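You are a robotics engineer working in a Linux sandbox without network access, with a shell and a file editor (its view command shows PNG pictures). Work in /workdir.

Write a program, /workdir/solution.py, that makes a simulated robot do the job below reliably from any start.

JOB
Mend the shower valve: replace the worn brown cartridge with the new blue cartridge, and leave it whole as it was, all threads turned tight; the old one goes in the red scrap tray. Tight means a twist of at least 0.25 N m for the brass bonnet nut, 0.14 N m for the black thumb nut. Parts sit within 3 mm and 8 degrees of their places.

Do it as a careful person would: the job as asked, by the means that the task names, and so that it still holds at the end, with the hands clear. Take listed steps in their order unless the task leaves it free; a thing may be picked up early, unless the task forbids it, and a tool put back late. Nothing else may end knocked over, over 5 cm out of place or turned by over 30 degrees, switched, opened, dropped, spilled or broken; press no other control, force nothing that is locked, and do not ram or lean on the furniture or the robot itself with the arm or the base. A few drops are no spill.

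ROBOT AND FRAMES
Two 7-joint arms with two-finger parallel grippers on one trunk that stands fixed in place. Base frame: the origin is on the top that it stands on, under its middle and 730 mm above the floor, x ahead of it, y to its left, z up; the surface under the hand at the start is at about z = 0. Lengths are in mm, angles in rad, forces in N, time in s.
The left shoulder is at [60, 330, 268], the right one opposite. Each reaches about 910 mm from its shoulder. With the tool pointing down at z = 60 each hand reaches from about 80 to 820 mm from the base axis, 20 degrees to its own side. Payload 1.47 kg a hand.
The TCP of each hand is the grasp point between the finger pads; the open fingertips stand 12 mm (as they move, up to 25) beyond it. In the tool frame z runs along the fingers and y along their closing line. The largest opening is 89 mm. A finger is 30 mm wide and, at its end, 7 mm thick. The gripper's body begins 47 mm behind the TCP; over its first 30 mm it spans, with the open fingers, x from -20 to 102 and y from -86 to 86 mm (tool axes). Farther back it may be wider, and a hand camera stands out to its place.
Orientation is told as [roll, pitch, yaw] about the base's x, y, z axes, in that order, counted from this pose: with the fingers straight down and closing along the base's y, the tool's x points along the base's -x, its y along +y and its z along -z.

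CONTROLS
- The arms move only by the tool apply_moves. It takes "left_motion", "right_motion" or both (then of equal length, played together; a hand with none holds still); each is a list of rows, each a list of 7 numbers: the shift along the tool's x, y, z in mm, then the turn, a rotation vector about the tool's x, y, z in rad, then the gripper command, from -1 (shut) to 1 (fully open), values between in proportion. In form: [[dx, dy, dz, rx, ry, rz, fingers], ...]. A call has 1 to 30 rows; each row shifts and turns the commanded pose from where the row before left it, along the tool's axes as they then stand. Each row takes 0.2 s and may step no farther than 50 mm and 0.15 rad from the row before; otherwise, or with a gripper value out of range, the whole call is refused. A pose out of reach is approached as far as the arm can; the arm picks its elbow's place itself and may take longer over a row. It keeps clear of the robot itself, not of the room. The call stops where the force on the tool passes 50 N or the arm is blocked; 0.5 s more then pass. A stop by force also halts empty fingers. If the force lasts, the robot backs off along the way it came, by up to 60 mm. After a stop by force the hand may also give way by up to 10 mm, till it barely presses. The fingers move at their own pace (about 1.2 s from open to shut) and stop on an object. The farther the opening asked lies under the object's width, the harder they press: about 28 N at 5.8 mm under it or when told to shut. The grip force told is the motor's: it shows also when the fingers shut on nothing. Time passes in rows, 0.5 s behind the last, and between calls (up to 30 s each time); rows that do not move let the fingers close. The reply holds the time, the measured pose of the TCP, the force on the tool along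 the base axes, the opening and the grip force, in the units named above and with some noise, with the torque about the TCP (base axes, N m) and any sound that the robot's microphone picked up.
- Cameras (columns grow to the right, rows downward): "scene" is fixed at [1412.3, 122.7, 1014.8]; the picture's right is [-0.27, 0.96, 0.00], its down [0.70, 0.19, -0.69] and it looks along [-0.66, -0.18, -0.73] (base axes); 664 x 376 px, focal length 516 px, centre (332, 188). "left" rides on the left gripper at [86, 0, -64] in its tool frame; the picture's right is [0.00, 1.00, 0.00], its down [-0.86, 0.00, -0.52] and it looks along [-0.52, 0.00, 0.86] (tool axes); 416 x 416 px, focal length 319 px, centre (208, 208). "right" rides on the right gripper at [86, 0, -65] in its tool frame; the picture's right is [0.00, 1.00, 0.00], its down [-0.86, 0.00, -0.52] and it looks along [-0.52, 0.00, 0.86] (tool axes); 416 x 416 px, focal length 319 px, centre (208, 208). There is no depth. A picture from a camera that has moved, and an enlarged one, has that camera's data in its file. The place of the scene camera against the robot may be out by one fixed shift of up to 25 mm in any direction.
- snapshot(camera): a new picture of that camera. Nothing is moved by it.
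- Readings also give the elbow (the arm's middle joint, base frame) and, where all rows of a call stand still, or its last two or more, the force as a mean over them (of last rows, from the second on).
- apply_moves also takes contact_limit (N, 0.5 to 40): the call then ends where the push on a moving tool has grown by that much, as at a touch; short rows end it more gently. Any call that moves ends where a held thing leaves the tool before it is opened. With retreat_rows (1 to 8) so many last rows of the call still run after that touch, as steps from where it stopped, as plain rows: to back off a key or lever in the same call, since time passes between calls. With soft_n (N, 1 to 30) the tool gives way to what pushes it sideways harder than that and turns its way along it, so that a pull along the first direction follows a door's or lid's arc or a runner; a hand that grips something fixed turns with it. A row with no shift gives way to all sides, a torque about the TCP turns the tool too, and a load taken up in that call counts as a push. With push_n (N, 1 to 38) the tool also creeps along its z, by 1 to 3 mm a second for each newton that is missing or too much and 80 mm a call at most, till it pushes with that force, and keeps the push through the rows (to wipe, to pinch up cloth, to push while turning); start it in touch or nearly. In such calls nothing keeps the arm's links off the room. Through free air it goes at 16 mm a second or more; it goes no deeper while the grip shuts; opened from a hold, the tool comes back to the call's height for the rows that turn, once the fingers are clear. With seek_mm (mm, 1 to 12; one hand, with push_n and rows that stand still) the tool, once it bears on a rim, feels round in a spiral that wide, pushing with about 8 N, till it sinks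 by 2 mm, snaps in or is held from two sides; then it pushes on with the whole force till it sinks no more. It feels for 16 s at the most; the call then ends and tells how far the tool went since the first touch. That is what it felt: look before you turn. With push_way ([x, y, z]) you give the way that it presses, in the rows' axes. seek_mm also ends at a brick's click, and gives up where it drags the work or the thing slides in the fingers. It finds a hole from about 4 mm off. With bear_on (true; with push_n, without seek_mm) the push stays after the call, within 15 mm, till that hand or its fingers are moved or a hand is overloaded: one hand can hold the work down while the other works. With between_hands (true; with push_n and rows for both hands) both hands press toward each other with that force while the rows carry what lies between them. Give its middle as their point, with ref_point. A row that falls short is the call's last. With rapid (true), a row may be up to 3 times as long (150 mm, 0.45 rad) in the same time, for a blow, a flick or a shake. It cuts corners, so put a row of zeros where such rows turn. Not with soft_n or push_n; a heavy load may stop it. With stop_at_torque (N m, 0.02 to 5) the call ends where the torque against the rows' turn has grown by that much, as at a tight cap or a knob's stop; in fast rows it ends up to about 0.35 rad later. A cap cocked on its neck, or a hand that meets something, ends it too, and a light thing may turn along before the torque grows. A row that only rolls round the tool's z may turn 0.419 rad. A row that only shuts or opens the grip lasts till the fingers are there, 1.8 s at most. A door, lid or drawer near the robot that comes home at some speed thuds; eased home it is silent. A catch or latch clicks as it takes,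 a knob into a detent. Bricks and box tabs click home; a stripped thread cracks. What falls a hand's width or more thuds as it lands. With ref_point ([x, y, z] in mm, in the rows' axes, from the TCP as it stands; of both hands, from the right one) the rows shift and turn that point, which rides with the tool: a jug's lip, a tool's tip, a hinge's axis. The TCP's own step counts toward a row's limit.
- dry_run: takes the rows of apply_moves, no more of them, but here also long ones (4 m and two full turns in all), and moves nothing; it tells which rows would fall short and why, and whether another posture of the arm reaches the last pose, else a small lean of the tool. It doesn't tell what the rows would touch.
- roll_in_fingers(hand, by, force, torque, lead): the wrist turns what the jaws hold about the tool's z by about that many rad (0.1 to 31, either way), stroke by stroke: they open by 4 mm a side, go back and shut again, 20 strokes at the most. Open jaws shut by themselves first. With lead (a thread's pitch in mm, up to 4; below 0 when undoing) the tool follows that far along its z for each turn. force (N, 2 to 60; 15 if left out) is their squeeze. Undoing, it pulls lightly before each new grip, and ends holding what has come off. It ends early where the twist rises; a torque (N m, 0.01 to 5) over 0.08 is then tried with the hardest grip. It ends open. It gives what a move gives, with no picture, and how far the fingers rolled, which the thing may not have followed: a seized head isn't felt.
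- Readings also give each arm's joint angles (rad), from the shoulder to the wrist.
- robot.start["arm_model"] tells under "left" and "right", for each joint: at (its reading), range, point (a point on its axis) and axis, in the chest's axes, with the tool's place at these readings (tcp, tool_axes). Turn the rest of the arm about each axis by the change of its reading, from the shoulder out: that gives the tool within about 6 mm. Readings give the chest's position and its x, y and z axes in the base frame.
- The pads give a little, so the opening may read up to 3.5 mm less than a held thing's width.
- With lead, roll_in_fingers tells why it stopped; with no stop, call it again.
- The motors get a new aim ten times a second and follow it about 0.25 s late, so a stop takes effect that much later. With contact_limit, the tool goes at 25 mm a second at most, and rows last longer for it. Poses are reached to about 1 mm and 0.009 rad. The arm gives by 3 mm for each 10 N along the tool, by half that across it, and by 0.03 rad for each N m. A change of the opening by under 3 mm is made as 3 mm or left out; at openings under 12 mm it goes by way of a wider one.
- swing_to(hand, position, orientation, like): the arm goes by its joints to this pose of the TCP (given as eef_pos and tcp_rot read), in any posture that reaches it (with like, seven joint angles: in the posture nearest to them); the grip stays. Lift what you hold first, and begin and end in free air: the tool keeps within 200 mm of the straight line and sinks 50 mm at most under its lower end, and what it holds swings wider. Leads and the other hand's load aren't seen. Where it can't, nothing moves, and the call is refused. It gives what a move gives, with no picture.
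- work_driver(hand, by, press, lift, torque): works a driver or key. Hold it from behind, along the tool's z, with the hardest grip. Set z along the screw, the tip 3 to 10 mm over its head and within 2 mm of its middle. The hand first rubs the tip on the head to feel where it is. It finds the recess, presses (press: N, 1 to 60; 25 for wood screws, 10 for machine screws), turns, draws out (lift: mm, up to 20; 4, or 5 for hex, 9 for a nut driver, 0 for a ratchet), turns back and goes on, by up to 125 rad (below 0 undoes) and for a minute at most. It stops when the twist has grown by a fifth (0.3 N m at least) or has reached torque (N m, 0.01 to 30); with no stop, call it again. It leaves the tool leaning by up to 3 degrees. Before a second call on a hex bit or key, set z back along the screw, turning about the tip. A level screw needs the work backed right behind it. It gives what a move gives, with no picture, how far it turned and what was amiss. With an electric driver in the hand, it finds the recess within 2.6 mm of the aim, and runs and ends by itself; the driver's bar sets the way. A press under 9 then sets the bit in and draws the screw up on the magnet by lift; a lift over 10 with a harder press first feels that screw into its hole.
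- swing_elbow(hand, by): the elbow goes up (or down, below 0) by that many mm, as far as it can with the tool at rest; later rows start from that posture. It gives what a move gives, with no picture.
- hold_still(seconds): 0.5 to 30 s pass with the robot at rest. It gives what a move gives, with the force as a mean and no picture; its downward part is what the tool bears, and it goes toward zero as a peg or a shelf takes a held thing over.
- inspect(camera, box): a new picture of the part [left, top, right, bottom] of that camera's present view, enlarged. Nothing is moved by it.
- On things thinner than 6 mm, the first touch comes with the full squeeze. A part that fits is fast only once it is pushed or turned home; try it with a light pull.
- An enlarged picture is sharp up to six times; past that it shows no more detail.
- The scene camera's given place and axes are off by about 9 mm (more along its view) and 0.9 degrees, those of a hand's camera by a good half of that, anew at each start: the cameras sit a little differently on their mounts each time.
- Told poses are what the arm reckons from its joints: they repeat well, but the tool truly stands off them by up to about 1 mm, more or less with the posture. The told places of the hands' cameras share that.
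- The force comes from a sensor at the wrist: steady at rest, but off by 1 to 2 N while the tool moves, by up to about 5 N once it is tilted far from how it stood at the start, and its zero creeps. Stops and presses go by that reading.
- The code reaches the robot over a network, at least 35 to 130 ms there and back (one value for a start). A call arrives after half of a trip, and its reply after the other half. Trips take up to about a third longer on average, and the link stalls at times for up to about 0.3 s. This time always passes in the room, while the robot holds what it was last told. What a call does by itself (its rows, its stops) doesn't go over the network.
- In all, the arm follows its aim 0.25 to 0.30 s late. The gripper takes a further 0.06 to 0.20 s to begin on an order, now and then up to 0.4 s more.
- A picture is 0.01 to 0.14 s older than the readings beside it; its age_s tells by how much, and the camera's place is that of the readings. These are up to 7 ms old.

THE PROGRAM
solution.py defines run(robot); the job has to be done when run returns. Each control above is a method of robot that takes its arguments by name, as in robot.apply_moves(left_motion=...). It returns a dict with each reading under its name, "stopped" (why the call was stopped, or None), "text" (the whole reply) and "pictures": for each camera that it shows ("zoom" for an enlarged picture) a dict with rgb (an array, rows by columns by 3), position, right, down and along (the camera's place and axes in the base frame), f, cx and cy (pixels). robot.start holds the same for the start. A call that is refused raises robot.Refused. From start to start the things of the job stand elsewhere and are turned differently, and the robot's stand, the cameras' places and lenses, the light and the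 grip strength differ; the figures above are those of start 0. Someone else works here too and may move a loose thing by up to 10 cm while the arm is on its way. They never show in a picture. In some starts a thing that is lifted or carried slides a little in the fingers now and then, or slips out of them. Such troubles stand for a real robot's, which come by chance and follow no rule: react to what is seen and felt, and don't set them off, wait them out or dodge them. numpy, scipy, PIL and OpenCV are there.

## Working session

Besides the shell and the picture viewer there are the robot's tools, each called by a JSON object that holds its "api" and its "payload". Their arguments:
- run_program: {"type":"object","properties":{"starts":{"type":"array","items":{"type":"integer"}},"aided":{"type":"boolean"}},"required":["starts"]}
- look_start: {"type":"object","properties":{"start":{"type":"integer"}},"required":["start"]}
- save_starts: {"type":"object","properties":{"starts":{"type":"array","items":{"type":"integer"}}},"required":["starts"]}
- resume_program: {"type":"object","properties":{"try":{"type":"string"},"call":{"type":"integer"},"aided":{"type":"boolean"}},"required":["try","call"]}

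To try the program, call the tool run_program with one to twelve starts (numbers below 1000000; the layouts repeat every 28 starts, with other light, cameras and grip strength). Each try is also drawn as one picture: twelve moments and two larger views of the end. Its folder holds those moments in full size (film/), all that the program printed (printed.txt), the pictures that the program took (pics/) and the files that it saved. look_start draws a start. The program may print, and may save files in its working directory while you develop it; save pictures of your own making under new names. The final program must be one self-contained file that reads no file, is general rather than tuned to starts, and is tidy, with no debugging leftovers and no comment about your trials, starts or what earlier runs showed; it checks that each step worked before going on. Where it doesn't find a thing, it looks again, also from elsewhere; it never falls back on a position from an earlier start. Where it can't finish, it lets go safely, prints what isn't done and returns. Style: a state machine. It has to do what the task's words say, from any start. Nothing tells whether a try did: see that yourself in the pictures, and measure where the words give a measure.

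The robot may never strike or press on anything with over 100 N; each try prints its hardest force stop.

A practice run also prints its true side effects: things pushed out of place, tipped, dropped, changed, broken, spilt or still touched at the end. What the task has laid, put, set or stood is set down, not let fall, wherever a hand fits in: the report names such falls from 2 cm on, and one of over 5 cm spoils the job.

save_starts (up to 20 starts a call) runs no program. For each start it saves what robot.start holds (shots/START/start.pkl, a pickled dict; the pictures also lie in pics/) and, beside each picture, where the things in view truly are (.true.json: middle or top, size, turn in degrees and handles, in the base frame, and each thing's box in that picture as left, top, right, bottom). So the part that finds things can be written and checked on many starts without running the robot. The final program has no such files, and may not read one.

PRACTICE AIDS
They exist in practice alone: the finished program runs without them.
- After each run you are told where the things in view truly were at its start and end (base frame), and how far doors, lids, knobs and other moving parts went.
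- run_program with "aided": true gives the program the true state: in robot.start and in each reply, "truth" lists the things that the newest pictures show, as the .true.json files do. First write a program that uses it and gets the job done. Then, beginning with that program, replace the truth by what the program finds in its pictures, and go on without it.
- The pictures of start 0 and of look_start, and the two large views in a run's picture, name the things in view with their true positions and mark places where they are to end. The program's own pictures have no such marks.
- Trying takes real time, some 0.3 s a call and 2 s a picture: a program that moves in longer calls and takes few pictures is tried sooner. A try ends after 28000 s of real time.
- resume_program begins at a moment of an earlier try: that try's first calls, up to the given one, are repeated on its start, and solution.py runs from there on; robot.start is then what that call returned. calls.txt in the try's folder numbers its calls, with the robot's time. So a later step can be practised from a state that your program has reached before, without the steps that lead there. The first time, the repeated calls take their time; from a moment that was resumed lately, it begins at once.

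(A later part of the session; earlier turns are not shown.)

```bash
cd /workdir && grep -c "leant" runs/0{2[5-9],3}*_start*/printed.txt | grep -v ":0" ; echo; grep -h "leant" runs/0{2[5-9],3}*_start*/printed.txt | cut -c1-420; echo; sed -n 295,310p runs/031_start64/printed.txt | cut -c150-700; ls runs/031_start64; cat runs/031_start64/*.txt | grep -i "side eff" | head
```

```text
runs/025_start1/printed.txt:1
runs/025_start11/printed.txt:21
runs/027_start11/printed.txt:4
runs/027_start12/printed.txt:5
runs/027_start2/printed.txt:7
runs/031_start64/printed.txt:3

    #86 t148 apply30 [260.8, -392.8, 243.7] [-0.168, -0.334, 0.782] F [0.0, 0.1, -0.6] gap 64.8 j7 1.068 the right upper arm leant on something, up to 53 N r16: the arm was blocked (upper arm on something outside)
    #321 t935 roll_0 [524.7, -100.0, 137.9] [0.024, -0.011, -0.269] F [-0.1, -0.4, 0.3] gap 73.9 j7 3.063 the right forearm leant on something, up to 50 N stopped: the arm was blocked (forearm on something outside) fingers rolled: 5.341 strokes: 5
    #322 t936 apply1 [525.3, -99.5, 141.1] [0.031, -0.014, -0.269] F [-0.3, -0.2, 0.3] gap 58.1 j7 3.063 the right forearm leant on something, up to 33 N
    #323 t937 apply1 [524.9, -104.6, 136.3] [0.007, -0.005, -0.269] F [-4.1, -4.2, 11.5] gap 60.1 j7 3.058 the right forearm leant on something, up to 31 N
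    #324 t939 apply1 [525.9, -110.0, 130.8] [-0.012, -0.005, -0.276] F [-7.2, -11.3, 16.9] gap 62.7 j7 3.06 the right forearm leant on something, up to 47 N
    #325 t956 roll_0 [527.0, -105.3, 144.0] [-0.031, 0.0, -0.276] F [-0.1, -1.1, 0.6] gap 9.9 j7 3.077 the right forearm leant on something, up to 47 N fingers rolled: 0.0 strokes: 0 stopped: the grip shut on nothing
    #326 t958 apply1 [526.7, -104.8, 143.1] [-0.031, 0.005, -0.272] F [-0.1, -0.4, 0.4] gap 58.1 j7 3.075 the right forearm leant on something, up to 9 N
    #327 t959 apply1 [527.6, -99.9, 150.3] [-0.002, -0.016, -0.265] F [-0.4, -0.2, 0.2] gap 58.1 j7 3.068 the right forearm leant on something, up to 50 N r1: the arm was blocked (forearm on something outside)
    #328 t960 apply1 [528.1, -99.3, 153.4] [0.004, -0.017, -0.265] F [-0.3, -0.1, 0.1] gap 58.1 j7 3.068 the right forearm leant on something, up to 27 N
    #329 t960 apply1 [528.1, -99.3, 153.3] [0.004, -0.017, -0.265] F [-0.1, -0.4, 0.3] gap 58.1 j7 3.068 right hand out of reach, approached as far as the arm can: row 1 (row 1: joint 7 at its end (1 is at the shoulder); shor the right forearm leant on something, up to 17 N
    #330 t961 apply1 [528.3, -97.3, 150.4] [0.009, -0.019, -0.253] F [-0.1, -0.3, 0.5] gap 58.1 j7 3.06 the right forearm leant on something, up to 37 N
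    #331 t963 apply1 [527.9, -93.1, 157.5] [0.026, -0.028, -0.248] F [-0.1, -0.4, 0.5] gap 58.1 j7 3.06 the right forearm leant on something, up to 53 N r1: the arm was blocked (forearm on something outside)
    #332 t964 apply1 [529.0, -90.9, 154.9] [0.03, -0.03, -0.246] F [-0.1, -0.5, 0.4] gap 58.1 j7 3.061 the right forearm leant on something, up to 17 N
    #333 t965 apply1 [528.7, -92.0, 154.7] [0.028, -0.024, -0.246] F [-0.1, -0.4, 0.6] gap 66.0 j7 3.06 the right forearm leant on something, up to 17 N
    #334 t968 apply11c [527.1, -92.0, 192.4] [0.024, -0.023, -0.246] F [-0.3, -0.2, 0.4] gap 66.0 j7 3.061 the right forearm leant on something, up to 14 N
    #335 t973 apply19 [540.4, -130.8, 241.6] [0.002, -0.001, 2.36] F [0.1, -0.4, 0.4] gap 66.0 j7 0.408 the right upper arm leant on something, up to 7 N
    #341 t978 apply5c [524.9, -104.6, 128.0] [-0.007, -0.005, 1.833] F [-0.5, -0.5, 0.5] gap 66.0 j7 0.956 the right forearm leant on something, up to 30 N
    #342 t980 apply1 [523.0, -105.4, 128.0] [-0.003, 0.002, 1.832] F [-3.4, -5.3, 4.7] gap 48.8 j7 0.956 the right forearm leant on something, up to 30 N
    #343 t981 apply1 [523.0, -105.4, 128.0] [-0.003, 0.002, 1.831] F [-0.4, -4.0, -4.6] gap 48.8 j7 0.958 the right forearm leant on something, up to 25 N
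    #344 t982 apply1 [523.0, -105.4, 128.0] [-0.003, 0.002, 1.832] F [1.2, -3.0, -2.1] gap 48.8 j7 0.958 the right forearm leant on something, up to 22 N
    #345 t983 apply1 [523.0, -105.4, 128.0] [-0.005, 0.002, 1.832] F [0.2, -1.7, -0.1] gap 48.8 j7 0.956 the right forearm leant on something, up to 22 N
    #346 t1037 roll_0 [523.1, -106.1, 135.5] [0.003, -0.011, -0.782] F [0.1, -0.5, -0.8] gap 47.9 j7 -2.096 the right forearm leant on something, up to 22 N fingers rolled: -13.09 strokes: 5 stopped: it has come off its thread and is still held
    #307 t555 apply4 [522.3, -135.4, 260.8] [-0.005, -0.016, 1.67] F [0.2, 0.1, 0.5] gap 47.5 J 1.4 1.4 -2.1 1.7 1.3 2.1 1.1 E 219/65 the right upper arm leant on something, up to 45 N
    #308 t557 apply1 [523.0, -135.8, 262.9] [-0.005, -0.014, 1.674] F [-0.1, -0.1, 0.4] gap 47.5 J 1.4 1.4 -2.0 1.7 1.3 2.0 1.1 E 221/80 the right upper arm leant on something, up to 55 N r1: the arm was blocked (upper arm on something outside)
    #353 t642 apply7 [511.5, -123.5, 270.6] [0.0, 0.0, 1.696] F [-0.1, 0.0, 0.4] gap 47.5 J 1.4 1.4 -2.1 1.7 1.3 2.1 1.0 E 217/65 the right upper arm leant on something, up to 27 N
    #355 t645 apply14 [539.2, -86.4, 268.7] [0.005, -0.003, -2.662] F [-0.2, -0.3, 0.1] gap 47.5 J 1.4 1.3 -2.0 1.6 1.3 2.0 -0.7 E 197/96 the right upper arm leant on something, up to 25 N
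    #373 t708 apply5 [452.7, -242.1, 217.0] [0.003, -0.027, 1.323] F [0.0, -0.3, -0.8] gap 72.3 J 1.6 1.4 -2.0 2.2 1.2 1.8 1.1 E 271/77 the right upper arm leant on something, up to 52 N r5: the arm was blocked (upper arm on something outside)
    #385 t737 apply5 [429.4, -239.8, 282.2] [0.005, -0.033, 1.187] F [0.1, -0.3, -0.8] gap 80.3 J 1.5 1.4 -2.2 2.1 1.1 2.1 1.2 E 264/74 the right upper arm leant on something, up to 51 N r4: the arm was blocked (upper arm on something outside)
    #398 t766 apply5 [426.2, -237.4, 289.3] [0.0, -0.03, 1.173] F [0.2, -0.3, -1.0] gap 88.3 J 1.5 1.4 -2.3 2.1 1.1 2.1 1.2 E 263/75 the right upper arm leant on something, up to 49 N r4: the arm was blocked (upper arm on something outside)
    #410 t794 apply5 [431.2, -239.6, 275.9] [0.005, -0.023, 1.197] F [0.3, -0.2, -0.9] gap 88.3 J 1.5 1.4 -2.2 2.1 1.1 2.0 1.2 E 265/73 the right upper arm leant on something, up to 54 N r4: the arm was blocked (upper arm on something outside)
    #423 t824 apply5 [474.3, -249.5, 143.5] [0.005, -0.003, 1.459] F [0.4, -0.2, -0.8] gap 88.3 J 1.5 1.6 -1.9 2.2 1.4 1.9 0.9 E 270/-3 the right upper arm leant on something, up to 28 N
    #189 t341 apply4 [455.6, -297.5, 217.9] [-0.005, -0.015, 1.438] F [-0.4, 0.1, 0.1] gap 61.6 J 1.4 1.4 -2.1 2.2 1.2 1.9 0.9 E 272/66 the right upper arm leant on something, up to 35 N
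    #190 t342 apply1 [455.6, -295.8, 217.7] [-0.003, -0.003, 1.444] F [0.1, -0.1, 0.4] gap 61.6 J 1.5 1.4 -2.1 2.2 1.2 1.9 0.9 E 272/64 the right upper arm leant on something, up to 44 N
    #192 t346 apply14 [521.9, -228.8, 213.1] [0.016, -0.009, -2.92] F [-0.2, 0.2, 0.2] gap 61.6 J 1.5 1.2 -1.8 2.0 1.1 1.7 -0.8 E 237/124 the right upper arm leant on something, up to 44 N
    #236 t447 apply14 [441.4, -247.5, 256.2] [-0.003, -0.009, 1.575] F [-0.5, 0.7, 0.4] gap 63.2 J 1.5 1.4 -2.2 2.1 1.1 2.0 0.8 E 266/68 the right upper arm leant on something, up to 14 N
    #237 t448 apply1 [441.7, -247.2, 255.9] [-0.002, -0.002, 1.567] F [0.0, 0.3, 0.4] gap 63.2 J 1.5 1.4 -2.2 2.1 1.1 2.0 0.8 E 267/67 the right upper arm leant on something, up to 19 N
    #240 t454 apply1 [441.9, -246.6, 256.1] [-0.002, 0.002, 1.567] F [-0.3, 0.0, 0.4] gap 55.1 J 1.5 1.4 -2.2 2.1 1.1 2.0 0.8 E 266/66 the right upper arm leant on something, up to 20 N
    #241 t460 apply22 [419.2, -200.5, 114.9] [0.005, 0.778, -2.7] F [0.1, -0.4, 0.4] gap 55.1 J 2.4 1.0 -1.7 2.9 2.2 0.8 -1.5 E 241/154 the right upper arm leant on something, up to 18 N
    #295 t920 roll_0 [594.1, -109.4, 127.0] [-0.005, 0.002, -0.225] F [-0.4, -0.1, 0.2] gap 74.5 J 1.3 1.4 -1.7 1.6 1.4 1.7 3.1 E 205/56 the right upper arm leant on something, up to 16 N stopped: the arm was blocked fingers rolled: 5.253 strokes: 5
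    #297 t922 apply1 [594.6, -109.5, 127.2] [-0.005, 0.002, -0.223] F [-0.6, -0.2, 0.3] gap 58.5 J 1.3 1.5 -1.7 1.6 1.4 1.7 3.1 E 204/42 the right upper arm leant on something, up to 25 N r1: the arm was blocked
    #299 t927 apply10c [592.5, -106.3, 161.8] [-0.005, 0.0, -0.216] F [-0.4, -0.4, 0.1] gap 66.5 J 1.3 1.6 -2.0 1.6 1.6 2.0 3.1 E 191/7 right hand out of reach, approached as far as the arm can: row 10 (row 10: joint 7 at its end (1 is at the shoulder); sh the right upper arm leant on something, up to 4 N

per arm leant on something, up to 16 N stopped: the arm was blocked fingers rolled: 5.253 strokes: 5

per arm leant on something, up to 25 N r1: the arm was blocked



t of reach, approached as far as the arm can: row 10 (row 10: joint 7 at its end (1 is at the shoulder); sh the right upper arm leant on something, up to 4 N

 of reach, approached as far as the arm can: row 1 (row 1: joint 7 at its end (1 is at the shoulder); shor



ut of reach, approached as far as the arm can: row 6 (row 6: joint 7 at its end (1 is at the shoulder); shor



calls.txt
film
film.png
pics
printed.txt
solution.py
v000.pkl
v000.png
v001.pkl
v001.png
v002.pkl
v002.png
v003.pkl
v003.png
v004.pkl
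v004.png
v005.pkl
v005.png
v006.pkl
v006.png
v007.pkl
v007.png
v008.pkl
v008.png
v009.pkl
v009.png
v010.pkl
v010.png
v011.pkl
v011.png
v012.pkl
v012.png
v013.pkl
v013.png
v014.pkl
v014.png
v015.pkl
v015.png
v016.pkl
v016.png
v017.pkl
v017.png
v018.pkl
v018.png
v019.pkl
v019.png
v020.pkl
v020.png
v021.pkl
v021.png
v022.pkl
v022.png
v023.pkl
v023.png
v024.pkl
v024.png
v025.pkl
v025.png
v026.pkl
v026.png
v027.pkl
v027.png
v028.pkl
v028.png
v029.pkl
v029.png
v030.pkl
v030.png
v031.pkl
v031.png
v032.pkl
v032.png
v033.pkl
v033.png
v034.pkl
v034.png
v035.pkl
v035.png
v036.pkl
v036.png
v037.pkl
v037.png
v038.pkl
v038.png
v039.pkl
v039.png
v040.pkl
v040.png
v041.pkl
v041.png
v042.pkl
v042.png
v043.pkl
v043.png
v044.pkl
v044.png
v045.pkl
v045.png
v046.pkl
v046.png
v047.pkl
v047.png
v048.pkl
v048.png
v049.pkl
v049.png
v050.pkl
v050.png
v051.pkl
v051.png
v052.pkl
v052.png
v053.pkl
v053.png
v054.pkl
v054.png
v055.pkl
v055.png
v056.pkl
v056.png
v057.pkl
v057.png
```

```bash
cd /workdir && grep -h "roll_0" runs/031_start*/printed.txt | sed -e 's/F \[[^]]*\]//' -e 's/  */ /g' | cut -c1-210 | awk '{print}' | head -150
```

```text
 #57 t163 roll_0 [479.8, -149.0, 154.2] [-0.006, 0.009, -0.077] gap 37.2 J 0.3 0.1 0.2 2.2 -0.0 0.9 -2.6 E -3/290 fingers rolled: -14.312 strokes: 6
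 #60 t227 roll_0 [480.6, -149.1, 155.0] [0.007, 0.003, -0.077] gap 35.2 J 0.2 0.1 0.2 2.2 -0.0 0.9 -2.7 E -4/290 fingers rolled: -12.566 strokes: 5
 #63 t277 roll_0 [480.0, -149.1, 156.1] [-0.002, -0.003, -0.686] gap 35.2 J 0.2 0.0 0.2 2.2 -0.0 0.9 -2.0 E -4/290 fingers rolled: -8.814 strokes: 4
 #87 t386 roll_0 [564.7, -63.9, 153.4] [-0.007, 0.0, 0.619] gap 37.2 J -0.1 0.5 0.7 1.7 -0.4 1.1 -3.0 E -69/238 fingers rolled: -15.01 strokes: 6
 #90 t462 roll_0 [564.8, -64.2, 156.2] [-0.003, 0.01, 0.623] gap 35.2 J -0.1 0.5 0.7 1.7 -0.4 1.1 -3.0 E -71/236 fingers rolled: -15.708 strokes: 6
 #93 t497 roll_0 [564.8, -64.2, 157.2] [-0.003, 0.005, -0.7] gap 35.2 J 0.1 0.4 0.5 1.7 -0.2 1.0 -1.8 E -46/244 fingers rolled: -4.974 strokes: 3
 #135 t638 roll_0 [522.6, -106.3, 126.7] [-0.018, 0.003, -0.168] gap 74.0 J -0.1 0.3 0.6 2.0 -0.3 0.9 -2.3 E -48/263 fingers rolled: -16.842 strokes: 6
 #266 t872 roll_0 [521.1, -107.8, 121.9] [0.005, 0.002, 0.782] gap 73.6 J 0.6 0.3 -0.2 2.0 0.1 0.9 2.8 E 11/268 fingers rolled: 17.279 strokes: 7
 #269 t899 roll_0 [521.0, -107.3, 121.0] [0.007, -0.005, -3.096] gap 73.2 J 0.3 0.3 0.1 2.0 -0.1 0.9 0.4 E -10/268 fingers rolled: 1.501 strokes: 3 TIGHT
 #272 t914 roll_0 [521.9, -107.5, 122.4] [0.0, 0.0, 3.136] gap 74.4 J 0.3 0.3 0.1 2.0 -0.0 0.8 0.5 E -9/269 fingers rolled: 0.017 strokes: 2 TIGHT
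 #367 t1108 roll_0 [478.8, -149.8, 153.9] [-0.011, 0.014, 0.965] gap 35.2 J 0.3 0.1 0.1 2.2 -0.0 0.9 2.6 E -2/290 fingers rolled: 17.104 strokes: 6
 #370 t1169 roll_0 [478.5, -149.8, 152.7] [-0.012, -0.005, 0.955] gap 35.2 J 0.3 0.0 0.1 2.2 -0.0 0.9 2.6 E -2/291 fingers rolled: 15.708 strokes: 6
 #373 t1206 roll_0 [478.8, -149.6, 152.0] [-0.002, -0.007, 2.43] gap 35.6 J 0.2 0.1 0.2 2.2 -0.0 0.9 1.1 E -3/290 fingers rolled: 5.655 strokes: 4 TIGHT
 #376 t1220 roll_0 [478.2, -149.8, 151.7] [0.0, 0.0, 2.407] gap 35.6 J 0.2 0.0 0.2 2.2 -0.0 0.9 1.2 E -2/290 fingers rolled: 0.017 strokes: 2 TIGHT
 #402 t1309 roll_0 [564.9, -64.5, 155.4] [0.012, 0.007, 0.78] gap 35.2 J 0.6 0.4 -0.2 1.7 0.1 1.0 2.8 E 16/248 fingers rolled: 17.279 strokes: 7
 #405 t1371 roll_0 [563.6, -65.1, 152.9] [-0.018, 0.0, 0.776] gap 35.2 J 0.7 0.4 -0.2 1.7 0.1 1.0 2.8 E 19/249 fingers rolled: 15.708 strokes: 6
 #408 t1408 roll_0 [564.0, -65.0, 152.0] [-0.003, 0.004, 3.107] gap 35.6 J 0.4 0.4 0.1 1.7 -0.1 1.0 0.6 E -12/249 fingers rolled: 4.765 strokes: 4 TIGHT
 #411 t1422 roll_0 [563.8, -64.9, 151.9] [0.0, 0.003, 3.087] gap 35.6 J 0.4 0.4 0.1 1.7 -0.1 1.0 0.6 E -11/249 fingers rolled: 0.017 strokes: 2 TIGHT
 #59 t175 roll_0 [480.9, -149.0, 155.4] [0.012, 0.002, -0.077] gap 37.1 J 0.2 0.0 0.2 2.2 0.0 0.9 -2.7 E -2/290 fingers rolled: -16.424 strokes: 7
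 #62 t251 roll_0 [480.9, -148.6, 156.5] [-0.004, 0.0, -0.077] gap 35.1 J 0.2 0.1 0.2 2.2 -0.0 0.9 -2.6 E -4/290 fingers rolled: -15.708 strokes: 6
 #65 t286 roll_0 [481.0, -148.5, 157.2] [-0.005, -0.004, -2.804] gap 35.1 J 0.2 0.1 0.2 2.2 -0.0 0.9 0.1 E -3/290 fingers rolled: -3.56 strokes: 3
 #88 t388 roll_0 [565.7, -63.7, 154.5] [0.005, 0.007, 0.281] gap 37.1 J -0.0 0.5 0.6 1.7 -0.3 1.1 -2.7 E -60/239 fingers rolled: -13.631 strokes: 6
 #91 t466 roll_0 [565.7, -63.6, 155.7] [0.0, 0.005, 0.635] gap 35.1 J -0.1 0.5 0.7 1.7 -0.4 1.1 -3.0 E -71/236 fingers rolled: -16.057 strokes: 6
 #94 t502 roll_0 [565.5, -63.6, 156.7] [0.0, 0.007, 0.363] gap 35.1 J -0.1 0.5 0.7 1.7 -0.3 1.1 -2.8 E -65/238 fingers rolled: -6.004 strokes: 3
 #135 t642 roll_0 [523.0, -106.1, 126.0] [0.004, -0.009, -0.164] gap 73.9 J -0.4 0.4 0.9 2.0 -0.4 0.9 -2.2 E -86/255 fingers rolled: -16.842 strokes: 6
 #270 t879 roll_0 [523.2, -105.8, 123.4] [0.002, 0.002, 0.792] gap 73.1 J 0.6 0.3 -0.2 2.0 0.1 0.9 2.8 E 12/268 fingers rolled: 17.279 strokes: 7
 #273 t906 roll_0 [523.3, -106.5, 121.8] [0.004, 0.002, 2.161] gap 73.1 J 0.4 0.3 0.0 2.0 -0.0 0.9 1.4 E -0/268 fingers rolled: 1.484 strokes: 3 TIGHT
 #276 t920 roll_0 [523.1, -106.5, 121.3] [0.0, -0.002, 2.161] gap 73.1 J 0.4 0.3 0.0 2.0 0.0 0.8 1.4 E -0/268 fingers rolled: 0.0 strokes: 2 TIGHT
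 #361 t1111 roll_0 [480.5, -149.0, 154.5] [0.003, -0.012, 0.955] gap 35.1 J 0.3 0.0 0.1 2.2 0.0 0.9 2.6 E -1/290 fingers rolled: 17.104 strokes: 6
 #364 t1174 roll_0 [481.0, -148.7, 153.8] [0.011, -0.003, 0.953] gap 35.1 J 0.3 0.1 0.1 2.2 0.0 0.9 2.6 E -2/290 fingers rolled: 15.708 strokes: 6
 #367 t1211 roll_0 [480.5, -148.6, 151.6] [0.005, 0.011, -3.093] gap 35.7 J 0.2 0.1 0.2 2.2 -0.0 0.9 0.4 E -3/290 fingers rolled: 4.73 strokes: 4 TIGHT
 #370 t1225 roll_0 [481.1, -148.7, 151.3] [0.002, -0.002, -3.103] gap 35.7 J 0.2 0.1 0.2 2.2 -0.0 0.9 0.4 E -3/289 fingers rolled: 0.017 strokes: 2 TIGHT
 #395 t1315 roll_0 [565.9, -63.8, 156.0] [0.011, 0.004, 0.78] gap 36.5 J 0.6 0.4 -0.2 1.7 0.1 1.0 2.8 E 16/248 fingers rolled: 17.279 strokes: 7
 #398 t1377 roll_0 [565.2, -64.3, 152.9] [0.003, 0.007, 0.775] gap 35.1 J 0.7 0.4 -0.2 1.7 0.1 1.0 2.8 E 19/247 fingers rolled: 15.708 strokes: 6
 #401 t1415 roll_0 [565.7, -64.0, 151.8] [-0.002, -0.003, 3.009] gap 35.7 J 0.4 0.4 0.1 1.7 -0.1 1.0 0.6 E -10/248 fingers rolled: 4.747 strokes: 4 TIGHT
 #404 t1429 roll_0 [566.0, -64.0, 151.5] [0.0, -0.001, 2.993] gap 35.7 J 0.4 0.4 0.1 1.7 -0.1 1.0 0.7 E -10/248 fingers rolled: 0.017 strokes: 2 TIGHT
 #59 t158 roll_0 [552.0, -148.9, 153.5] [-0.007, 0.007, -0.065] gap 37.2 J 0.1 0.3 0.3 1.9 -0.1 1.0 -2.7 E -19/269 fingers rolled: -13.282 strokes: 6
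 #62 t235 roll_0 [552.1, -148.9, 155.5] [-0.009, 0.007, -0.065] gap 35.1 J -0.0 0.3 0.4 1.9 -0.1 1.0 -2.6 E -30/268 fingers rolled: -15.708 strokes: 6
 #65 t271 roll_0 [551.9, -148.7, 156.0] [-0.004, 0.005, 0.335] gap 35.1 J -0.2 0.3 0.6 1.9 -0.2 1.0 -3.0 E -45/266 fingers rolled: -6.702 strokes: 3
 #91 t380 roll_0 [636.1, -64.0, 153.8] [-0.011, 0.002, 0.445] gap 37.2 J -0.0 0.8 0.7 1.3 -0.5 1.2 -2.9 E -75/187 fingers rolled: -14.835 strokes: 6
 #94 t444 roll_0 [636.6, -64.0, 155.4] [-0.011, 0.003, 0.281] gap 35.1 J 0.0 0.7 0.6 1.3 -0.5 1.2 -2.7 E -67/190 fingers rolled: -12.392 strokes: 5
 #97 t493 roll_0 [636.4, -63.9, 156.1] [-0.01, 0.007, -0.667] gap 35.1 J 0.1 0.7 0.5 1.3 -0.3 1.2 -1.9 E -48/196 fingers rolled: -8.465 strokes: 4
 #142 t635 roll_0 [594.0, -106.1, 125.8] [-0.014, -0.012, -0.165] gap 74.1 J -0.2 0.6 0.7 1.7 -0.4 1.0 -2.3 E -75/225 fingers rolled: -16.842 strokes: 6
 #272 t852 roll_0 [594.9, -106.2, 122.7] [-0.014, 0.004, 0.938] gap 73.2 J 0.5 0.5 -0.2 1.7 0.1 0.9 2.6 E 15/237 fingers rolled: 17.104 strokes: 6
 #275 t878 roll_0 [594.5, -106.6, 122.7] [-0.003, -0.003, -3.049] gap 72.8 J 0.4 0.5 -0.0 1.7 0.0 1.0 0.3 E 1/237 fingers rolled: 1.623 strokes: 3 TIGHT
 #278 t893 roll_0 [594.0, -106.7, 121.4] [-0.002, 0.0, -3.058] gap 73.6 J 0.4 0.5 -0.0 1.7 0.0 0.9 0.3 E 1/238 fingers rolled: 0.0 strokes: 2 TIGHT
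 #340 t1018 roll_0 [551.9, -149.2, 156.6] [-0.005, 0.016, 0.772] gap 35.1 J 0.5 0.3 -0.2 1.9 0.0 1.0 2.7 E 10/269 fingers rolled: 17.279 strokes: 7
 #343 t1080 roll_0 [551.3, -149.4, 152.5] [-0.014, -0.002, 0.772] gap 35.1 J 0.5 0.3 -0.1 2.0 0.0 0.9 2.7 E 8/271 fingers rolled: 15.708 strokes: 6
 #346 t1116 roll_0 [552.7, -149.2, 151.9] [-0.004, 0.003, 3.128] gap 35.6 J 0.2 0.3 0.1 1.9 -0.0 0.9 0.4 E -8/270 fingers rolled: 4.747 strokes: 4 TIGHT
 #349 t1130 roll_0 [552.9, -149.1, 151.7] [-0.001, 0.005, 3.107] gap 35.6 J 0.2 0.3 0.1 1.9 -0.0 0.9 0.4 E -8/270 fingers rolled: 0.017 strokes: 2 TIGHT
 #375 t1219 roll_0 [637.3, -63.9, 156.7] [-0.005, -0.014, 0.778] gap 37.2 J 0.7 0.6 -0.3 1.4 0.2 1.1 2.7 E 32/205 fingers rolled: 17.279 strokes: 7
 #378 t1281 roll_0 [637.1, -64.5, 154.4] [0.005, -0.01, 0.595] gap 35.1 J 0.7 0.7 -0.4 1.4 0.2 1.1 2.8 E 37/203 fingers rolled: 15.882 strokes: 6
 #381 t1318 roll_0 [637.1, -64.2, 151.2] [0.003, 0.005, 2.902] gap 35.6 J 0.4 0.6 0.0 1.4 -0.0 1.1 0.7 E -4/205 fingers rolled: 4.765 strokes: 4 TIGHT
 #384 t1332 roll_0 [637.8, -64.5, 152.5] [0.0, -0.005, 2.883] gap 35.6 J 0.4 0.6 0.0 1.4 -0.0 1.1 0.7 E -4/203 fingers rolled: 0.017 strokes: 2 TIGHT
 #58 t159 roll_0 [481.0, -148.7, 153.3] [0.011, -0.012, -0.08] gap 37.2 J 0.4 0.0 0.0 2.2 0.0 0.9 -2.7 E 0/290 fingers rolled: -13.282 strokes: 6
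 #61 t223 roll_0 [481.8, -148.6, 155.9] [-0.002, -0.007, -0.082] gap 35.3 J 0.2 0.1 0.2 2.2 -0.0 0.9 -2.6 E -3/290 fingers rolled: -12.566 strokes: 5
 #64 t286 roll_0 [481.1, -148.5, 156.4] [-0.005, -0.002, -2.796] gap 35.3 J 0.2 0.1 0.2 2.2 -0.0 0.9 0.1 E -3/290 fingers rolled: -9.844 strokes: 5
 #86 t384 roll_0 [565.4, -63.8, 153.9] [-0.009, -0.004, 0.614] gap 37.2 J -0.1 0.5 0.7 1.7 -0.4 1.1 -3.0 E -71/237 fingers rolled: -13.98 strokes: 6
 #89 t461 roll_0 [565.6, -63.5, 155.3] [-0.005, -0.009, 0.623] gap 35.3 J -0.1 0.5 0.7 1.7 -0.4 1.1 -3.0 E -72/238 fingers rolled: -15.708 strokes: 6
 #92 t497 roll_0 [565.7, -63.5, 156.4] [-0.004, -0.006, 0.356] gap 35.3 J -0.1 0.5 0.7 1.7 -0.3 1.1 -2.8 E -66/239 fingers rolled: -6.004 strokes: 3
 #138 t640 roll_0 [523.9, -106.1, 125.7] [0.005, 0.007, -0.15] gap 73.9 J -0.2 0.3 0.7 2.0 -0.3 0.9 -2.4 E -55/262 fingers rolled: -16.842 strokes: 6
 #268 t868 roll_0 [523.6, -106.2, 123.0] [-0.004, 0.005, 0.789] gap 73.3 J 0.6 0.3 -0.2 2.0 0.1 0.9 2.8 E 14/267 fingers rolled: 17.279 strokes: 7
 #271 t895 roll_0 [523.5, -105.7, 122.7] [-0.003, 0.007, 2.199] gap 73.3 J 0.5 0.3 0.0 2.0 -0.0 0.8 1.4 E -1/268 fingers rolled: 1.484 strokes: 3 TIGHT
 #274 t910 roll_0 [523.6, -105.9, 121.8] [0.0, 0.005, 2.189] gap 73.3 J 0.5 0.3 -0.0 2.0 -0.0 0.8 1.4 E 0/268 fingers rolled: 0.0 strokes: 2 TIGHT
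 #334 t1038 roll_0 [481.5, -148.4, 154.4] [-0.005, 0.004, 0.96] gap 35.3 J 0.3 0.1 0.1 2.2 -0.0 0.9 2.6 E -1/290 fingers rolled: 17.104 strokes: 6
 #337 t1100 roll_0 [481.6, -147.8, 153.6] [-0.016, 0.0, 0.953] gap 35.3 J 0.3 0.1 0.1 2.2 -0.0 0.9 2.6 E -3/290 fingers rolled: 15.708 strokes: 6
 #340 t1138 roll_0 [481.6, -148.6, 152.1] [-0.005, -0.007, -3.06] gap 35.7 J 0.2 0.1 0.2 2.2 -0.0 0.9 0.3 E -4/289 fingers rolled: 4.73 strokes: 4 TIGHT
 #343 t1151 roll_0 [481.6, -148.4, 152.0] [0.0, 0.002, -3.084] gap 35.7 J 0.2 0.1 0.2 2.2 -0.0 0.9 0.4 E -4/289 fingers rolled: 0.017 strokes: 2 TIGHT
 #368 t1240 roll_0 [566.4, -63.9, 154.8] [0.01, -0.002, 0.78] gap 37.2 J 0.6 0.4 -0.2 1.7 0.1 1.0 2.8 E 17/248 fingers rolled: 17.279 strokes: 7
 #371 t1304 roll_0 [566.5, -63.7, 153.8] [0.012, 0.0, 0.778] gap 37.2 J 0.7 0.4 -0.2 1.7 0.1 1.0 2.8 E 20/247 fingers rolled: 15.708 strokes: 6
 #374 t1341 roll_0 [566.4, -63.3, 151.6] [0.007, -0.009, 2.892] gap 35.7 J 0.4 0.4 0.1 1.7 -0.0 1.0 0.8 E -9/246 fingers rolled: 5.184 strokes: 4 TIGHT
 #377 t1355 roll_0 [566.3, -63.5, 152.3] [0.005, 0.0, 2.878] gap 35.7 J 0.4 0.4 0.1 1.7 -0.0 1.0 0.8 E -8/247 fingers rolled: 0.017 strokes: 2 TIGHT
 #56 t164 roll_0 [480.3, -149.1, 154.5] [-0.002, 0.0, -0.072] gap 37.3 J 0.4 0.1 0.0 2.2 -0.0 0.9 -2.7 E -1/290 fingers rolled: -13.282 strokes: 6
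 #59 t241 roll_0 [480.3, -149.0, 155.1] [-0.003, 0.014, -0.077] gap 35.1 J 0.2 0.1 0.2 2.2 -0.0 0.9 -2.6 E -4/289 fingers rolled: -15.708 strokes: 6
 #62 t289 roll_0 [480.9, -148.9, 156.4] [-0.002, -0.002, -2.789] gap 35.1 J 0.2 0.1 0.2 2.2 -0.0 0.9 0.1 E -3/290 fingers rolled: -6.702 strokes: 4
 #88 t395 roll_0 [565.5, -64.4, 153.4] [0.007, -0.003, 0.265] gap 37.3 J -0.0 0.5 0.6 1.7 -0.3 1.0 -2.7 E -59/241 fingers rolled: -13.631 strokes: 6
 #91 t458 roll_0 [565.5, -63.9, 155.4] [0.003, 0.009, 0.609] gap 35.1 J -0.1 0.5 0.7 1.7 -0.4 1.1 -3.0 E -70/236 fingers rolled: -12.915 strokes: 5
 #94 t508 roll_0 [565.5, -63.9, 156.6] [-0.002, 0.009, 0.342] gap 35.1 J -0.1 0.5 0.7 1.7 -0.3 1.1 -2.8 E -65/238 fingers rolled: -9.146 strokes: 4
 #138 t651 roll_0 [522.6, -106.2, 125.5] [-0.004, 0.002, -0.159] gap 74.0 J -0.4 0.4 0.9 2.0 -0.4 0.9 -2.2 E -84/254 fingers rolled: -16.842 strokes: 6
 #290 t946 roll_0 [522.9, -106.7, 123.4] [0.003, 0.005, 0.778] gap 73.2 J 0.6 0.3 -0.2 2.0 0.1 0.9 2.8 E 11/268 fingers rolled: 17.279 strokes: 7
 #293 t973 roll_0 [522.9, -106.6, 121.9] [0.002, 0.007, 2.093] gap 73.2 J 0.5 0.3 0.0 2.0 -0.0 0.9 1.5 E -0/268 fingers rolled: 1.484 strokes: 3 TIGHT
 #296 t988 roll_0 [522.8, -106.3, 121.3] [-0.002, 0.0, 2.091] gap 73.2 J 0.4 0.3 0.0 2.0 -0.0 0.8 1.5 E -0/268 fingers rolled: 0.0 strokes: 2 TIGHT
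 #361 t1120 roll_0 [480.7, -148.8, 155.3] [-0.007, -0.007, 0.951] gap 38.1 J 0.3 0.0 0.1 2.2 -0.0 0.9 2.6 E -1/290 fingers rolled: 17.104 strokes: 6
 #364 t1184 roll_0 [480.6, -149.1, 152.7] [-0.007, -0.007, 0.953] gap 38.1 J 0.3 0.0 0.1 2.2 -0.0 0.9 2.6 E -2/290 fingers rolled: 15.708 strokes: 6
 #367 t1221 roll_0 [481.8, -149.4, 152.2] [0.005, 0.005, 2.749] gap 37.5 J 0.2 0.1 0.2 2.2 -0.0 0.9 0.8 E -3/289 fingers rolled: 5.079 strokes: 4 TIGHT
 #370 t1235 roll_0 [480.7, -148.8, 152.2] [0.005, -0.004, 2.74] gap 35.6 J 0.2 0.1 0.2 2.2 -0.0 0.9 0.8 E -3/289 fingers rolled: 0.017 strokes: 2 TIGHT
 #395 t1324 roll_0 [566.2, -64.3, 156.5] [0.01, -0.009, 0.782] gap 37.3 J 0.6 0.4 -0.2 1.7 0.1 1.0 2.8 E 15/249 fingers rolled: 17.279 strokes: 7
 #398 t1387 roll_0 [566.0, -64.4, 154.3] [0.002, -0.004, 0.775] gap 37.3 J 0.7 0.4 -0.2 1.7 0.1 1.0 2.8 E 19/248 fingers rolled: 15.708 strokes: 6
 #401 t1424 roll_0 [566.0, -64.1, 150.7] [0.004, 0.004, 2.899] gap 35.6 J 0.4 0.4 0.1 1.7 -0.1 1.0 0.8 E -9/248 fingers rolled: 4.747 strokes: 4 TIGHT
 #404 t1438 roll_0 [565.6, -64.0, 152.0] [0.002, -0.003, 2.88] gap 35.6 J 0.4 0.4 0.1 1.7 -0.0 1.0 0.8 E -9/248 fingers rolled: 0.017 strokes: 2 TIGHT
 #59 t177 roll_0 [480.6, -148.5, 154.5] [-0.012, 0.009, -0.085] gap 37.2 J 0.3 0.1 0.1 2.2 -0.0 0.9 -2.6 E -2/289 fingers rolled: -16.424 strokes: 7
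 #62 t242 roll_0 [481.1, -148.7, 154.9] [-0.002, 0.002, -0.086] gap 35.2 J 0.2 0.1 0.2 2.2 -0.0 0.9 -2.6 E -4/290 fingers rolled: -12.566 strokes: 5
 #65 t292 roll_0 [480.6, -148.8, 156.8] [-0.003, -0.002, -2.805] gap 35.2 J 0.2 0.0 0.2 2.2 -0.0 0.9 0.1 E -2/290 fingers rolled: -6.702 strokes: 4
 #86 t392 roll_0 [565.9, -63.5, 154.3] [-0.005, 0.01, 0.614] gap 37.2 J -0.3 0.6 1.0 1.7 -0.6 1.1 -2.9 E -107/218 fingers rolled: -13.98 strokes: 6
 #89 t458 roll_0 [565.7, -63.8, 155.1] [-0.012, 0.007, 0.609] gap 35.2 J -0.2 0.5 0.8 1.7 -0.5 1.1 -3.0 E -84/231 fingers rolled: -12.566 strokes: 5
 #92 t508 roll_0 [565.7, -63.7, 156.4] [-0.009, 0.004, 0.338] gap 35.2 J -0.1 0.5 0.7 1.7 -0.4 1.1 -2.7 E -71/236 fingers rolled: -9.146 strokes: 4
 #135 t650 roll_0 [522.2, -106.2, 126.7] [-0.007, 0.003, -0.167] gap 74.0 J -0.1 0.3 0.6 2.0 -0.3 0.9 -2.3 E -50/264 fingers rolled: -16.842 strokes: 6
 #265 t888 roll_0 [522.7, -106.1, 124.0] [0.009, -0.005, 0.779] gap 73.6 J 0.6 0.3 -0.2 2.0 0.1 0.9 2.8 E 12/268 fingers rolled: 17.279 strokes: 7
 #268 t914 roll_0 [522.7, -106.2, 120.7] [0.005, -0.004, 2.178] gap 73.6 J 0.4 0.3 0.0 2.0 0.0 0.9 1.4 E -1/267 fingers rolled: 1.484 strokes: 3 TIGHT
 #271 t929 roll_0 [523.1, -106.2, 121.8] [0.0, 0.0, 2.176] gap 73.6 J 0.4 0.3 0.0 2.0 -0.0 0.9 1.4 E -0/268 fingers rolled: 0.0 strokes: 2 TIGHT
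 #334 t1061 roll_0 [481.2, -148.7, 153.8] [0.003, 0.016, 0.951] gap 35.2 J 0.3 0.1 0.1 2.2 -0.0 0.9 2.6 E -3/289 fingers rolled: 17.104 strokes: 6
 #337 t1124 roll_0 [481.0, -148.2, 153.1] [-0.009, 0.012, 0.937] gap 35.2 J 0.3 0.1 0.1 2.2 -0.0 0.9 2.6 E -2/289 fingers rolled: 15.708 strokes: 6
 #340 t1162 roll_0 [481.1, -148.9, 151.4] [-0.004, 0.002, 3.103] gap 35.6 J 0.2 0.1 0.2 2.2 -0.0 0.9 0.5 E -4/290 fingers rolled: 4.73 strokes: 4 TIGHT
 #343 t1176 roll_0 [481.2, -149.1, 152.1] [-0.002, 0.004, 3.094] gap 35.6 J 0.2 0.1 0.2 2.2 -0.0 0.9 0.5 E -3/290 fingers rolled: 0.017 strokes: 2 TIGHT
 #368 t1266 roll_0 [566.0, -64.3, 154.7] [0.014, 0.008, 0.783] gap 37.2 J 0.6 0.4 -0.2 1.7 0.1 1.0 2.8 E 17/246 fingers rolled: 17.279 strokes: 7
 #371 t1329 roll_0 [565.8, -64.3, 151.8] [0.009, 0.005, 0.773] gap 37.2 J 0.7 0.4 -0.2 1.7 0.1 1.0 2.8 E 21/246 fingers rolled: 15.708 strokes: 6
 #374 t1366 roll_0 [565.7, -64.3, 152.4] [0.004, 0.011, 2.885] gap 35.6 J 0.4 0.4 0.1 1.7 -0.1 1.0 0.8 E -8/249 fingers rolled: 5.166 strokes: 4 TIGHT
 #377 t1380 roll_0 [565.7, -64.3, 152.1] [0.0, 0.0, 2.871] gap 35.6 J 0.4 0.4 0.1 1.7 -0.0 1.0 0.8 E -8/248 fingers rolled: 0.0 strokes: 2 TIGHT
 #59 t172 roll_0 [482.7, -149.0, 154.5] [-0.002, -0.012, -0.082] gap 37.2 J 0.3 0.1 0.1 2.2 -0.0 0.9 -2.6 E -1/290 fingers rolled: -16.424 strokes: 7
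 #62 t250 roll_0 [482.0, -148.9, 156.5] [-0.004, -0.009, -0.093] gap 35.1 J 0.2 0.1 0.2 2.2 -0.0 0.9 -2.6 E -3/290 fingers rolled: -15.708 strokes: 6
 #65 t284 roll_0 [481.8, -148.9, 156.8] [0.002, -0.002, -2.824] gap 35.1 J 0.2 0.1 0.2 2.2 -0.0 0.9 0.1 E -3/290 fingers rolled: -3.56 strokes: 3
 #86 t384 roll_0 [566.8, -63.9, 153.8] [-0.011, -0.004, 0.618] gap 37.2 J -0.1 0.5 0.7 1.7 -0.4 1.1 -3.0 E -71/236 fingers rolled: -13.98 strokes: 6
 #89 t447 roll_0 [567.1, -63.8, 154.9] [-0.012, -0.009, 0.614] gap 35.1 J -0.1 0.5 0.7 1.7 -0.4 1.1 -3.0 E -71/237 fingers rolled: -12.566 strokes: 5
 #92 t498 roll_0 [566.9, -63.9, 155.7] [-0.007, -0.005, 0.338] gap 35.1 J -0.1 0.5 0.7 1.7 -0.4 1.1 -2.8 E -65/239 fingers rolled: -9.146 strokes: 4
 #139 t644 roll_0 [523.2, -107.0, 127.0] [-0.003, -0.004, 0.605] gap 74.1 J -0.3 0.4 0.8 2.0 -0.3 0.9 -3.1 E -66/260 fingers rolled: -16.581 strokes: 6
 #266 t872 roll_0 [523.8, -106.6, 123.4] [-0.01, -0.003, 0.791] gap 74.3 J 0.6 0.3 -0.2 2.0 0.0 0.8 2.8 E 11/268 fingers rolled: 17.279 strokes: 7
 #269 t899 roll_0 [524.0, -107.9, 122.2] [-0.005, 0.007, 2.056] gap 74.8 J 0.5 0.3 -0.0 2.0 -0.0 0.8 1.5 E -0/268 fingers rolled: 1.588 strokes: 3 TIGHT
 #272 t915 roll_0 [523.7, -106.8, 121.8] [0.002, -0.004, 1.883] gap 72.0 J 0.5 0.3 -0.0 2.0 0.0 0.9 1.7 E 1/268 fingers rolled: 0.175 strokes: 2 TIGHT
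 #337 t1044 roll_0 [481.5, -150.0, 155.6] [0.018, -0.001, 0.955] gap 35.1 J 0.3 0.1 0.1 2.2 0.0 0.9 2.6 E -1/290 fingers rolled: 17.104 strokes: 6
 #340 t1106 roll_0 [481.1, -149.8, 152.6] [0.016, 0.004, 0.955] gap 35.1 J 0.3 0.1 0.1 2.2 0.0 0.9 2.6 E -2/289 fingers rolled: 15.708 strokes: 6
 #343 t1143 roll_0 [481.5, -149.4, 150.8] [0.002, 0.005, 3.127] gap 35.6 J 0.2 0.1 0.2 2.2 -0.0 0.9 0.4 E -2/290 fingers rolled: 4.747 strokes: 4 TIGHT
 #346 t1157 roll_0 [480.6, -149.5, 151.9] [0.0, 0.005, 3.109] gap 35.6 J 0.2 0.1 0.2 2.2 -0.0 0.9 0.5 E -3/290 fingers rolled: 0.017 strokes: 2 TIGHT
 #371 t1248 roll_0 [565.9, -64.5, 157.0] [0.004, -0.005, 0.777] gap 37.7 J 0.6 0.4 -0.2 1.7 0.1 1.0 2.8 E 16/249 fingers rolled: 17.279 strokes: 7
 #374 t1312 roll_0 [566.2, -64.8, 152.9] [0.011, 0.004, 0.77] gap 37.2 J 0.7 0.4 -0.2 1.7 0.1 1.0 2.8 E 20/247 fingers rolled: 15.708 strokes: 6
 #377 t1349 roll_0 [565.5, -64.7, 150.7] [-0.002, -0.003, 2.896] gap 35.1 J 0.4 0.4 0.1 1.7 -0.0 1.0 0.8 E -8/248 fingers rolled: 4.747 strokes: 4 TIGHT
 #380 t1363 roll_0 [565.8, -64.6, 151.5] [0.002, -0.004, 2.859] gap 35.6 J 0.4 0.4 0.1 1.7 -0.0 1.0 0.8 E -8/247 fingers rolled: 0.017 strokes: 2 TIGHT
 #59 t181 roll_0 [481.3, -148.0, 154.2] [-0.013, 0.004, -0.079] gap 37.1 J 0.3 0.1 0.1 2.2 -0.0 0.9 -2.6 E -1/289 fingers rolled: -16.424 strokes: 7
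 #62 t259 roll_0 [480.6, -148.1, 156.9] [-0.003, -0.012, -0.078] gap 35.2 J 0.2 0.0 0.2 2.2 -0.0 0.9 -2.6 E -3/290 fingers rolled: -15.708 strokes: 6
 #65 t295 roll_0 [481.1, -148.1, 156.5] [0.002, -0.002, -2.808] gap 35.2 J 0.2 0.1 0.2 2.2 -0.0 0.9 0.1 E -2/290 fingers rolled: -3.56 strokes: 3
 #88 t397 roll_0 [565.8, -63.1, 153.3] [-0.012, 0.005, 0.627] gap 37.1 J -0.1 0.5 0.7 1.7 -0.4 1.1 -3.0 E -72/235 fingers rolled: -13.98 strokes: 6
 #91 t461 roll_0 [565.9, -63.0, 155.6] [-0.007, -0.005, 0.628] gap 35.2 J -0.1 0.5 0.7 1.7 -0.4 1.1 -3.0 E -71/237 fingers rolled: -12.566 strokes: 5
 #94 t511 roll_0 [565.6, -63.3, 157.1] [-0.003, -0.003, 0.352] gap 35.2 J -0.1 0.5 0.7 1.7 -0.4 1.1 -2.8 E -65/239 fingers rolled: -9.146 strokes: 4
 #140 t658 roll_0 [523.4, -105.5, 126.7] [-0.002, 0.0, -0.166] gap 73.9 J -0.1 0.3 0.6 2.0 -0.2 0.9 -2.3 E -49/264 fingers rolled: -16.842 strokes: 6
 #270 t889 roll_0 [523.5, -105.8, 123.0] [-0.002, -0.002, 0.794] gap 73.6 J 0.6 0.3 -0.2 2.0 0.1 0.9 2.8 E 12/268 fingers rolled: 17.279 strokes: 7
 #273 t916 roll_0 [523.2, -105.3, 122.4] [-0.005, 0.0, 2.152] gap 72.8 J 0.4 0.3 0.0 2.0 -0.0 0.8 1.4 E 0/268 fingers rolled: 1.466 strokes: 3 TIGHT
 #276 t931 roll_0 [523.4, -105.5, 121.9] [0.0, -0.002, 2.135] gap 73.9 J 0.4 0.3 0.0 2.0 0.0 0.9 1.5 E 0/268 fingers rolled: 0.0 strokes: 2 TIGHT
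 #342 t1063 roll_0 [481.6, -148.1, 155.4] [0.014, 0.009, 0.958] gap 35.2 J 0.3 0.1 0.1 2.2 0.0 0.9 2.6 E -2/289 fingers rolled: 17.104 strokes: 6
 #345 t1127 roll_0 [481.2, -148.0, 151.8] [0.001, 0.012, 0.949] gap 35.2 J 0.3 0.1 0.1 2.2 -0.0 0.9 2.6 E -2/289 fingers rolled: 15.708 strokes: 6
 #348 t1164 roll_0 [481.6, -147.8, 151.4] [0.0, 0.007, 3.103] gap 35.5 J 0.2 0.1 0.2 2.2 -0.0 0.9 0.5 E -2/290 fingers rolled: 4.73 strokes: 4 TIGHT
 #351 t1178 roll_0 [481.6, -147.9, 152.1] [0.002, -0.002, 3.084] gap 35.5 J 0.2 0.1 0.2 2.2 -0.0 0.9 0.5 E -3/289 fingers rolled: 0.017 strokes: 2 TIGHT
 #376 t1269 roll_0 [566.6, -62.6, 155.3] [0.002, -0.002, 0.782] gap 37.6 J 0.6 0.4 -0.2 1.7 0.1 1.0 2.8 E 16/248 fingers rolled: 17.279 strokes: 7
 #379 t1333 roll_0 [566.6, -62.8, 153.9] [0.007, 0.007, 0.78] gap 37.1 J 0.7 0.4 -0.2 1.7 0.1 1.0 2.8 E 20/246 fingers rolled: 15.708 strokes: 6
 #382 t1371 roll_0 [566.3, -63.1, 151.2] [0.007, 0.005, 2.888] gap 35.5 J 0.4 0.4 0.1 1.7 -0.1 1.0 0.8 E -8/247 fingers rolled: 4.712 strokes: 4 TIGHT
 #385 t1385 roll_0 [566.7, -63.3, 151.6] [0.0, 0.003, 2.864] gap 35.5 J 0.4 0.4 0.1 1.7 -0.0 1.0 0.8 E -8/248 fingers rolled: 0.017 strokes: 2 TIGHT
 #63 t169 roll_0 [339.8, -7.9, 154.6] [-0.003, 0.007, 0.444] gap 37.1 J 0.8 -0.0 0.1 2.3 0.0 0.9 -2.7 E 1/295 fingers rolled: -13.806 strokes: 6
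 #66 t246 roll_0 [339.9, -7.8, 156.5] [-0.004, -0.012, 0.27] gap 35.1 J 0.6 -0.1 0.3 2.3 0.0 0.9 -2.6 E 4/295 fingers rolled: -15.533 strokes: 6
 #69 t294 roll_0 [340.3, -7.6, 155.5] [-0.007, -0.003, -2.794] gap 35.1 J 0.5 -0.0 0.4 2.3 0.0 0.9 0.5 E 5/295 fingers rolled: -6.353 strokes: 4
 #91 t399 roll_0 [424.7, 77.2, 153.4] [-0.002, 0.003, 0.958] gap 37.1 J 0.0 0.5 0.9 1.8 -0.5 1.1 -2.9 E -94/240 fingers rolled: -15.359 strokes: 6
 #94 t476 roll_0 [424.3, 76.6, 155.8] [-0.002, 0.002, 0.96] gap 35.1 J 0.1 0.5 0.9 1.8 -0.4 1.0 -3.0 E -85/245 fingers rolled: -15.708 strokes: 6
 #97 t511 roll_0 [424.7, 77.1, 156.0] [-0.007, 0.002, -0.705] gap 35.1 J 0.3 0.4 0.6 1.8 -0.3 1.0 -1.4 E -51/255 fingers rolled: -4.625 strokes: 3
```

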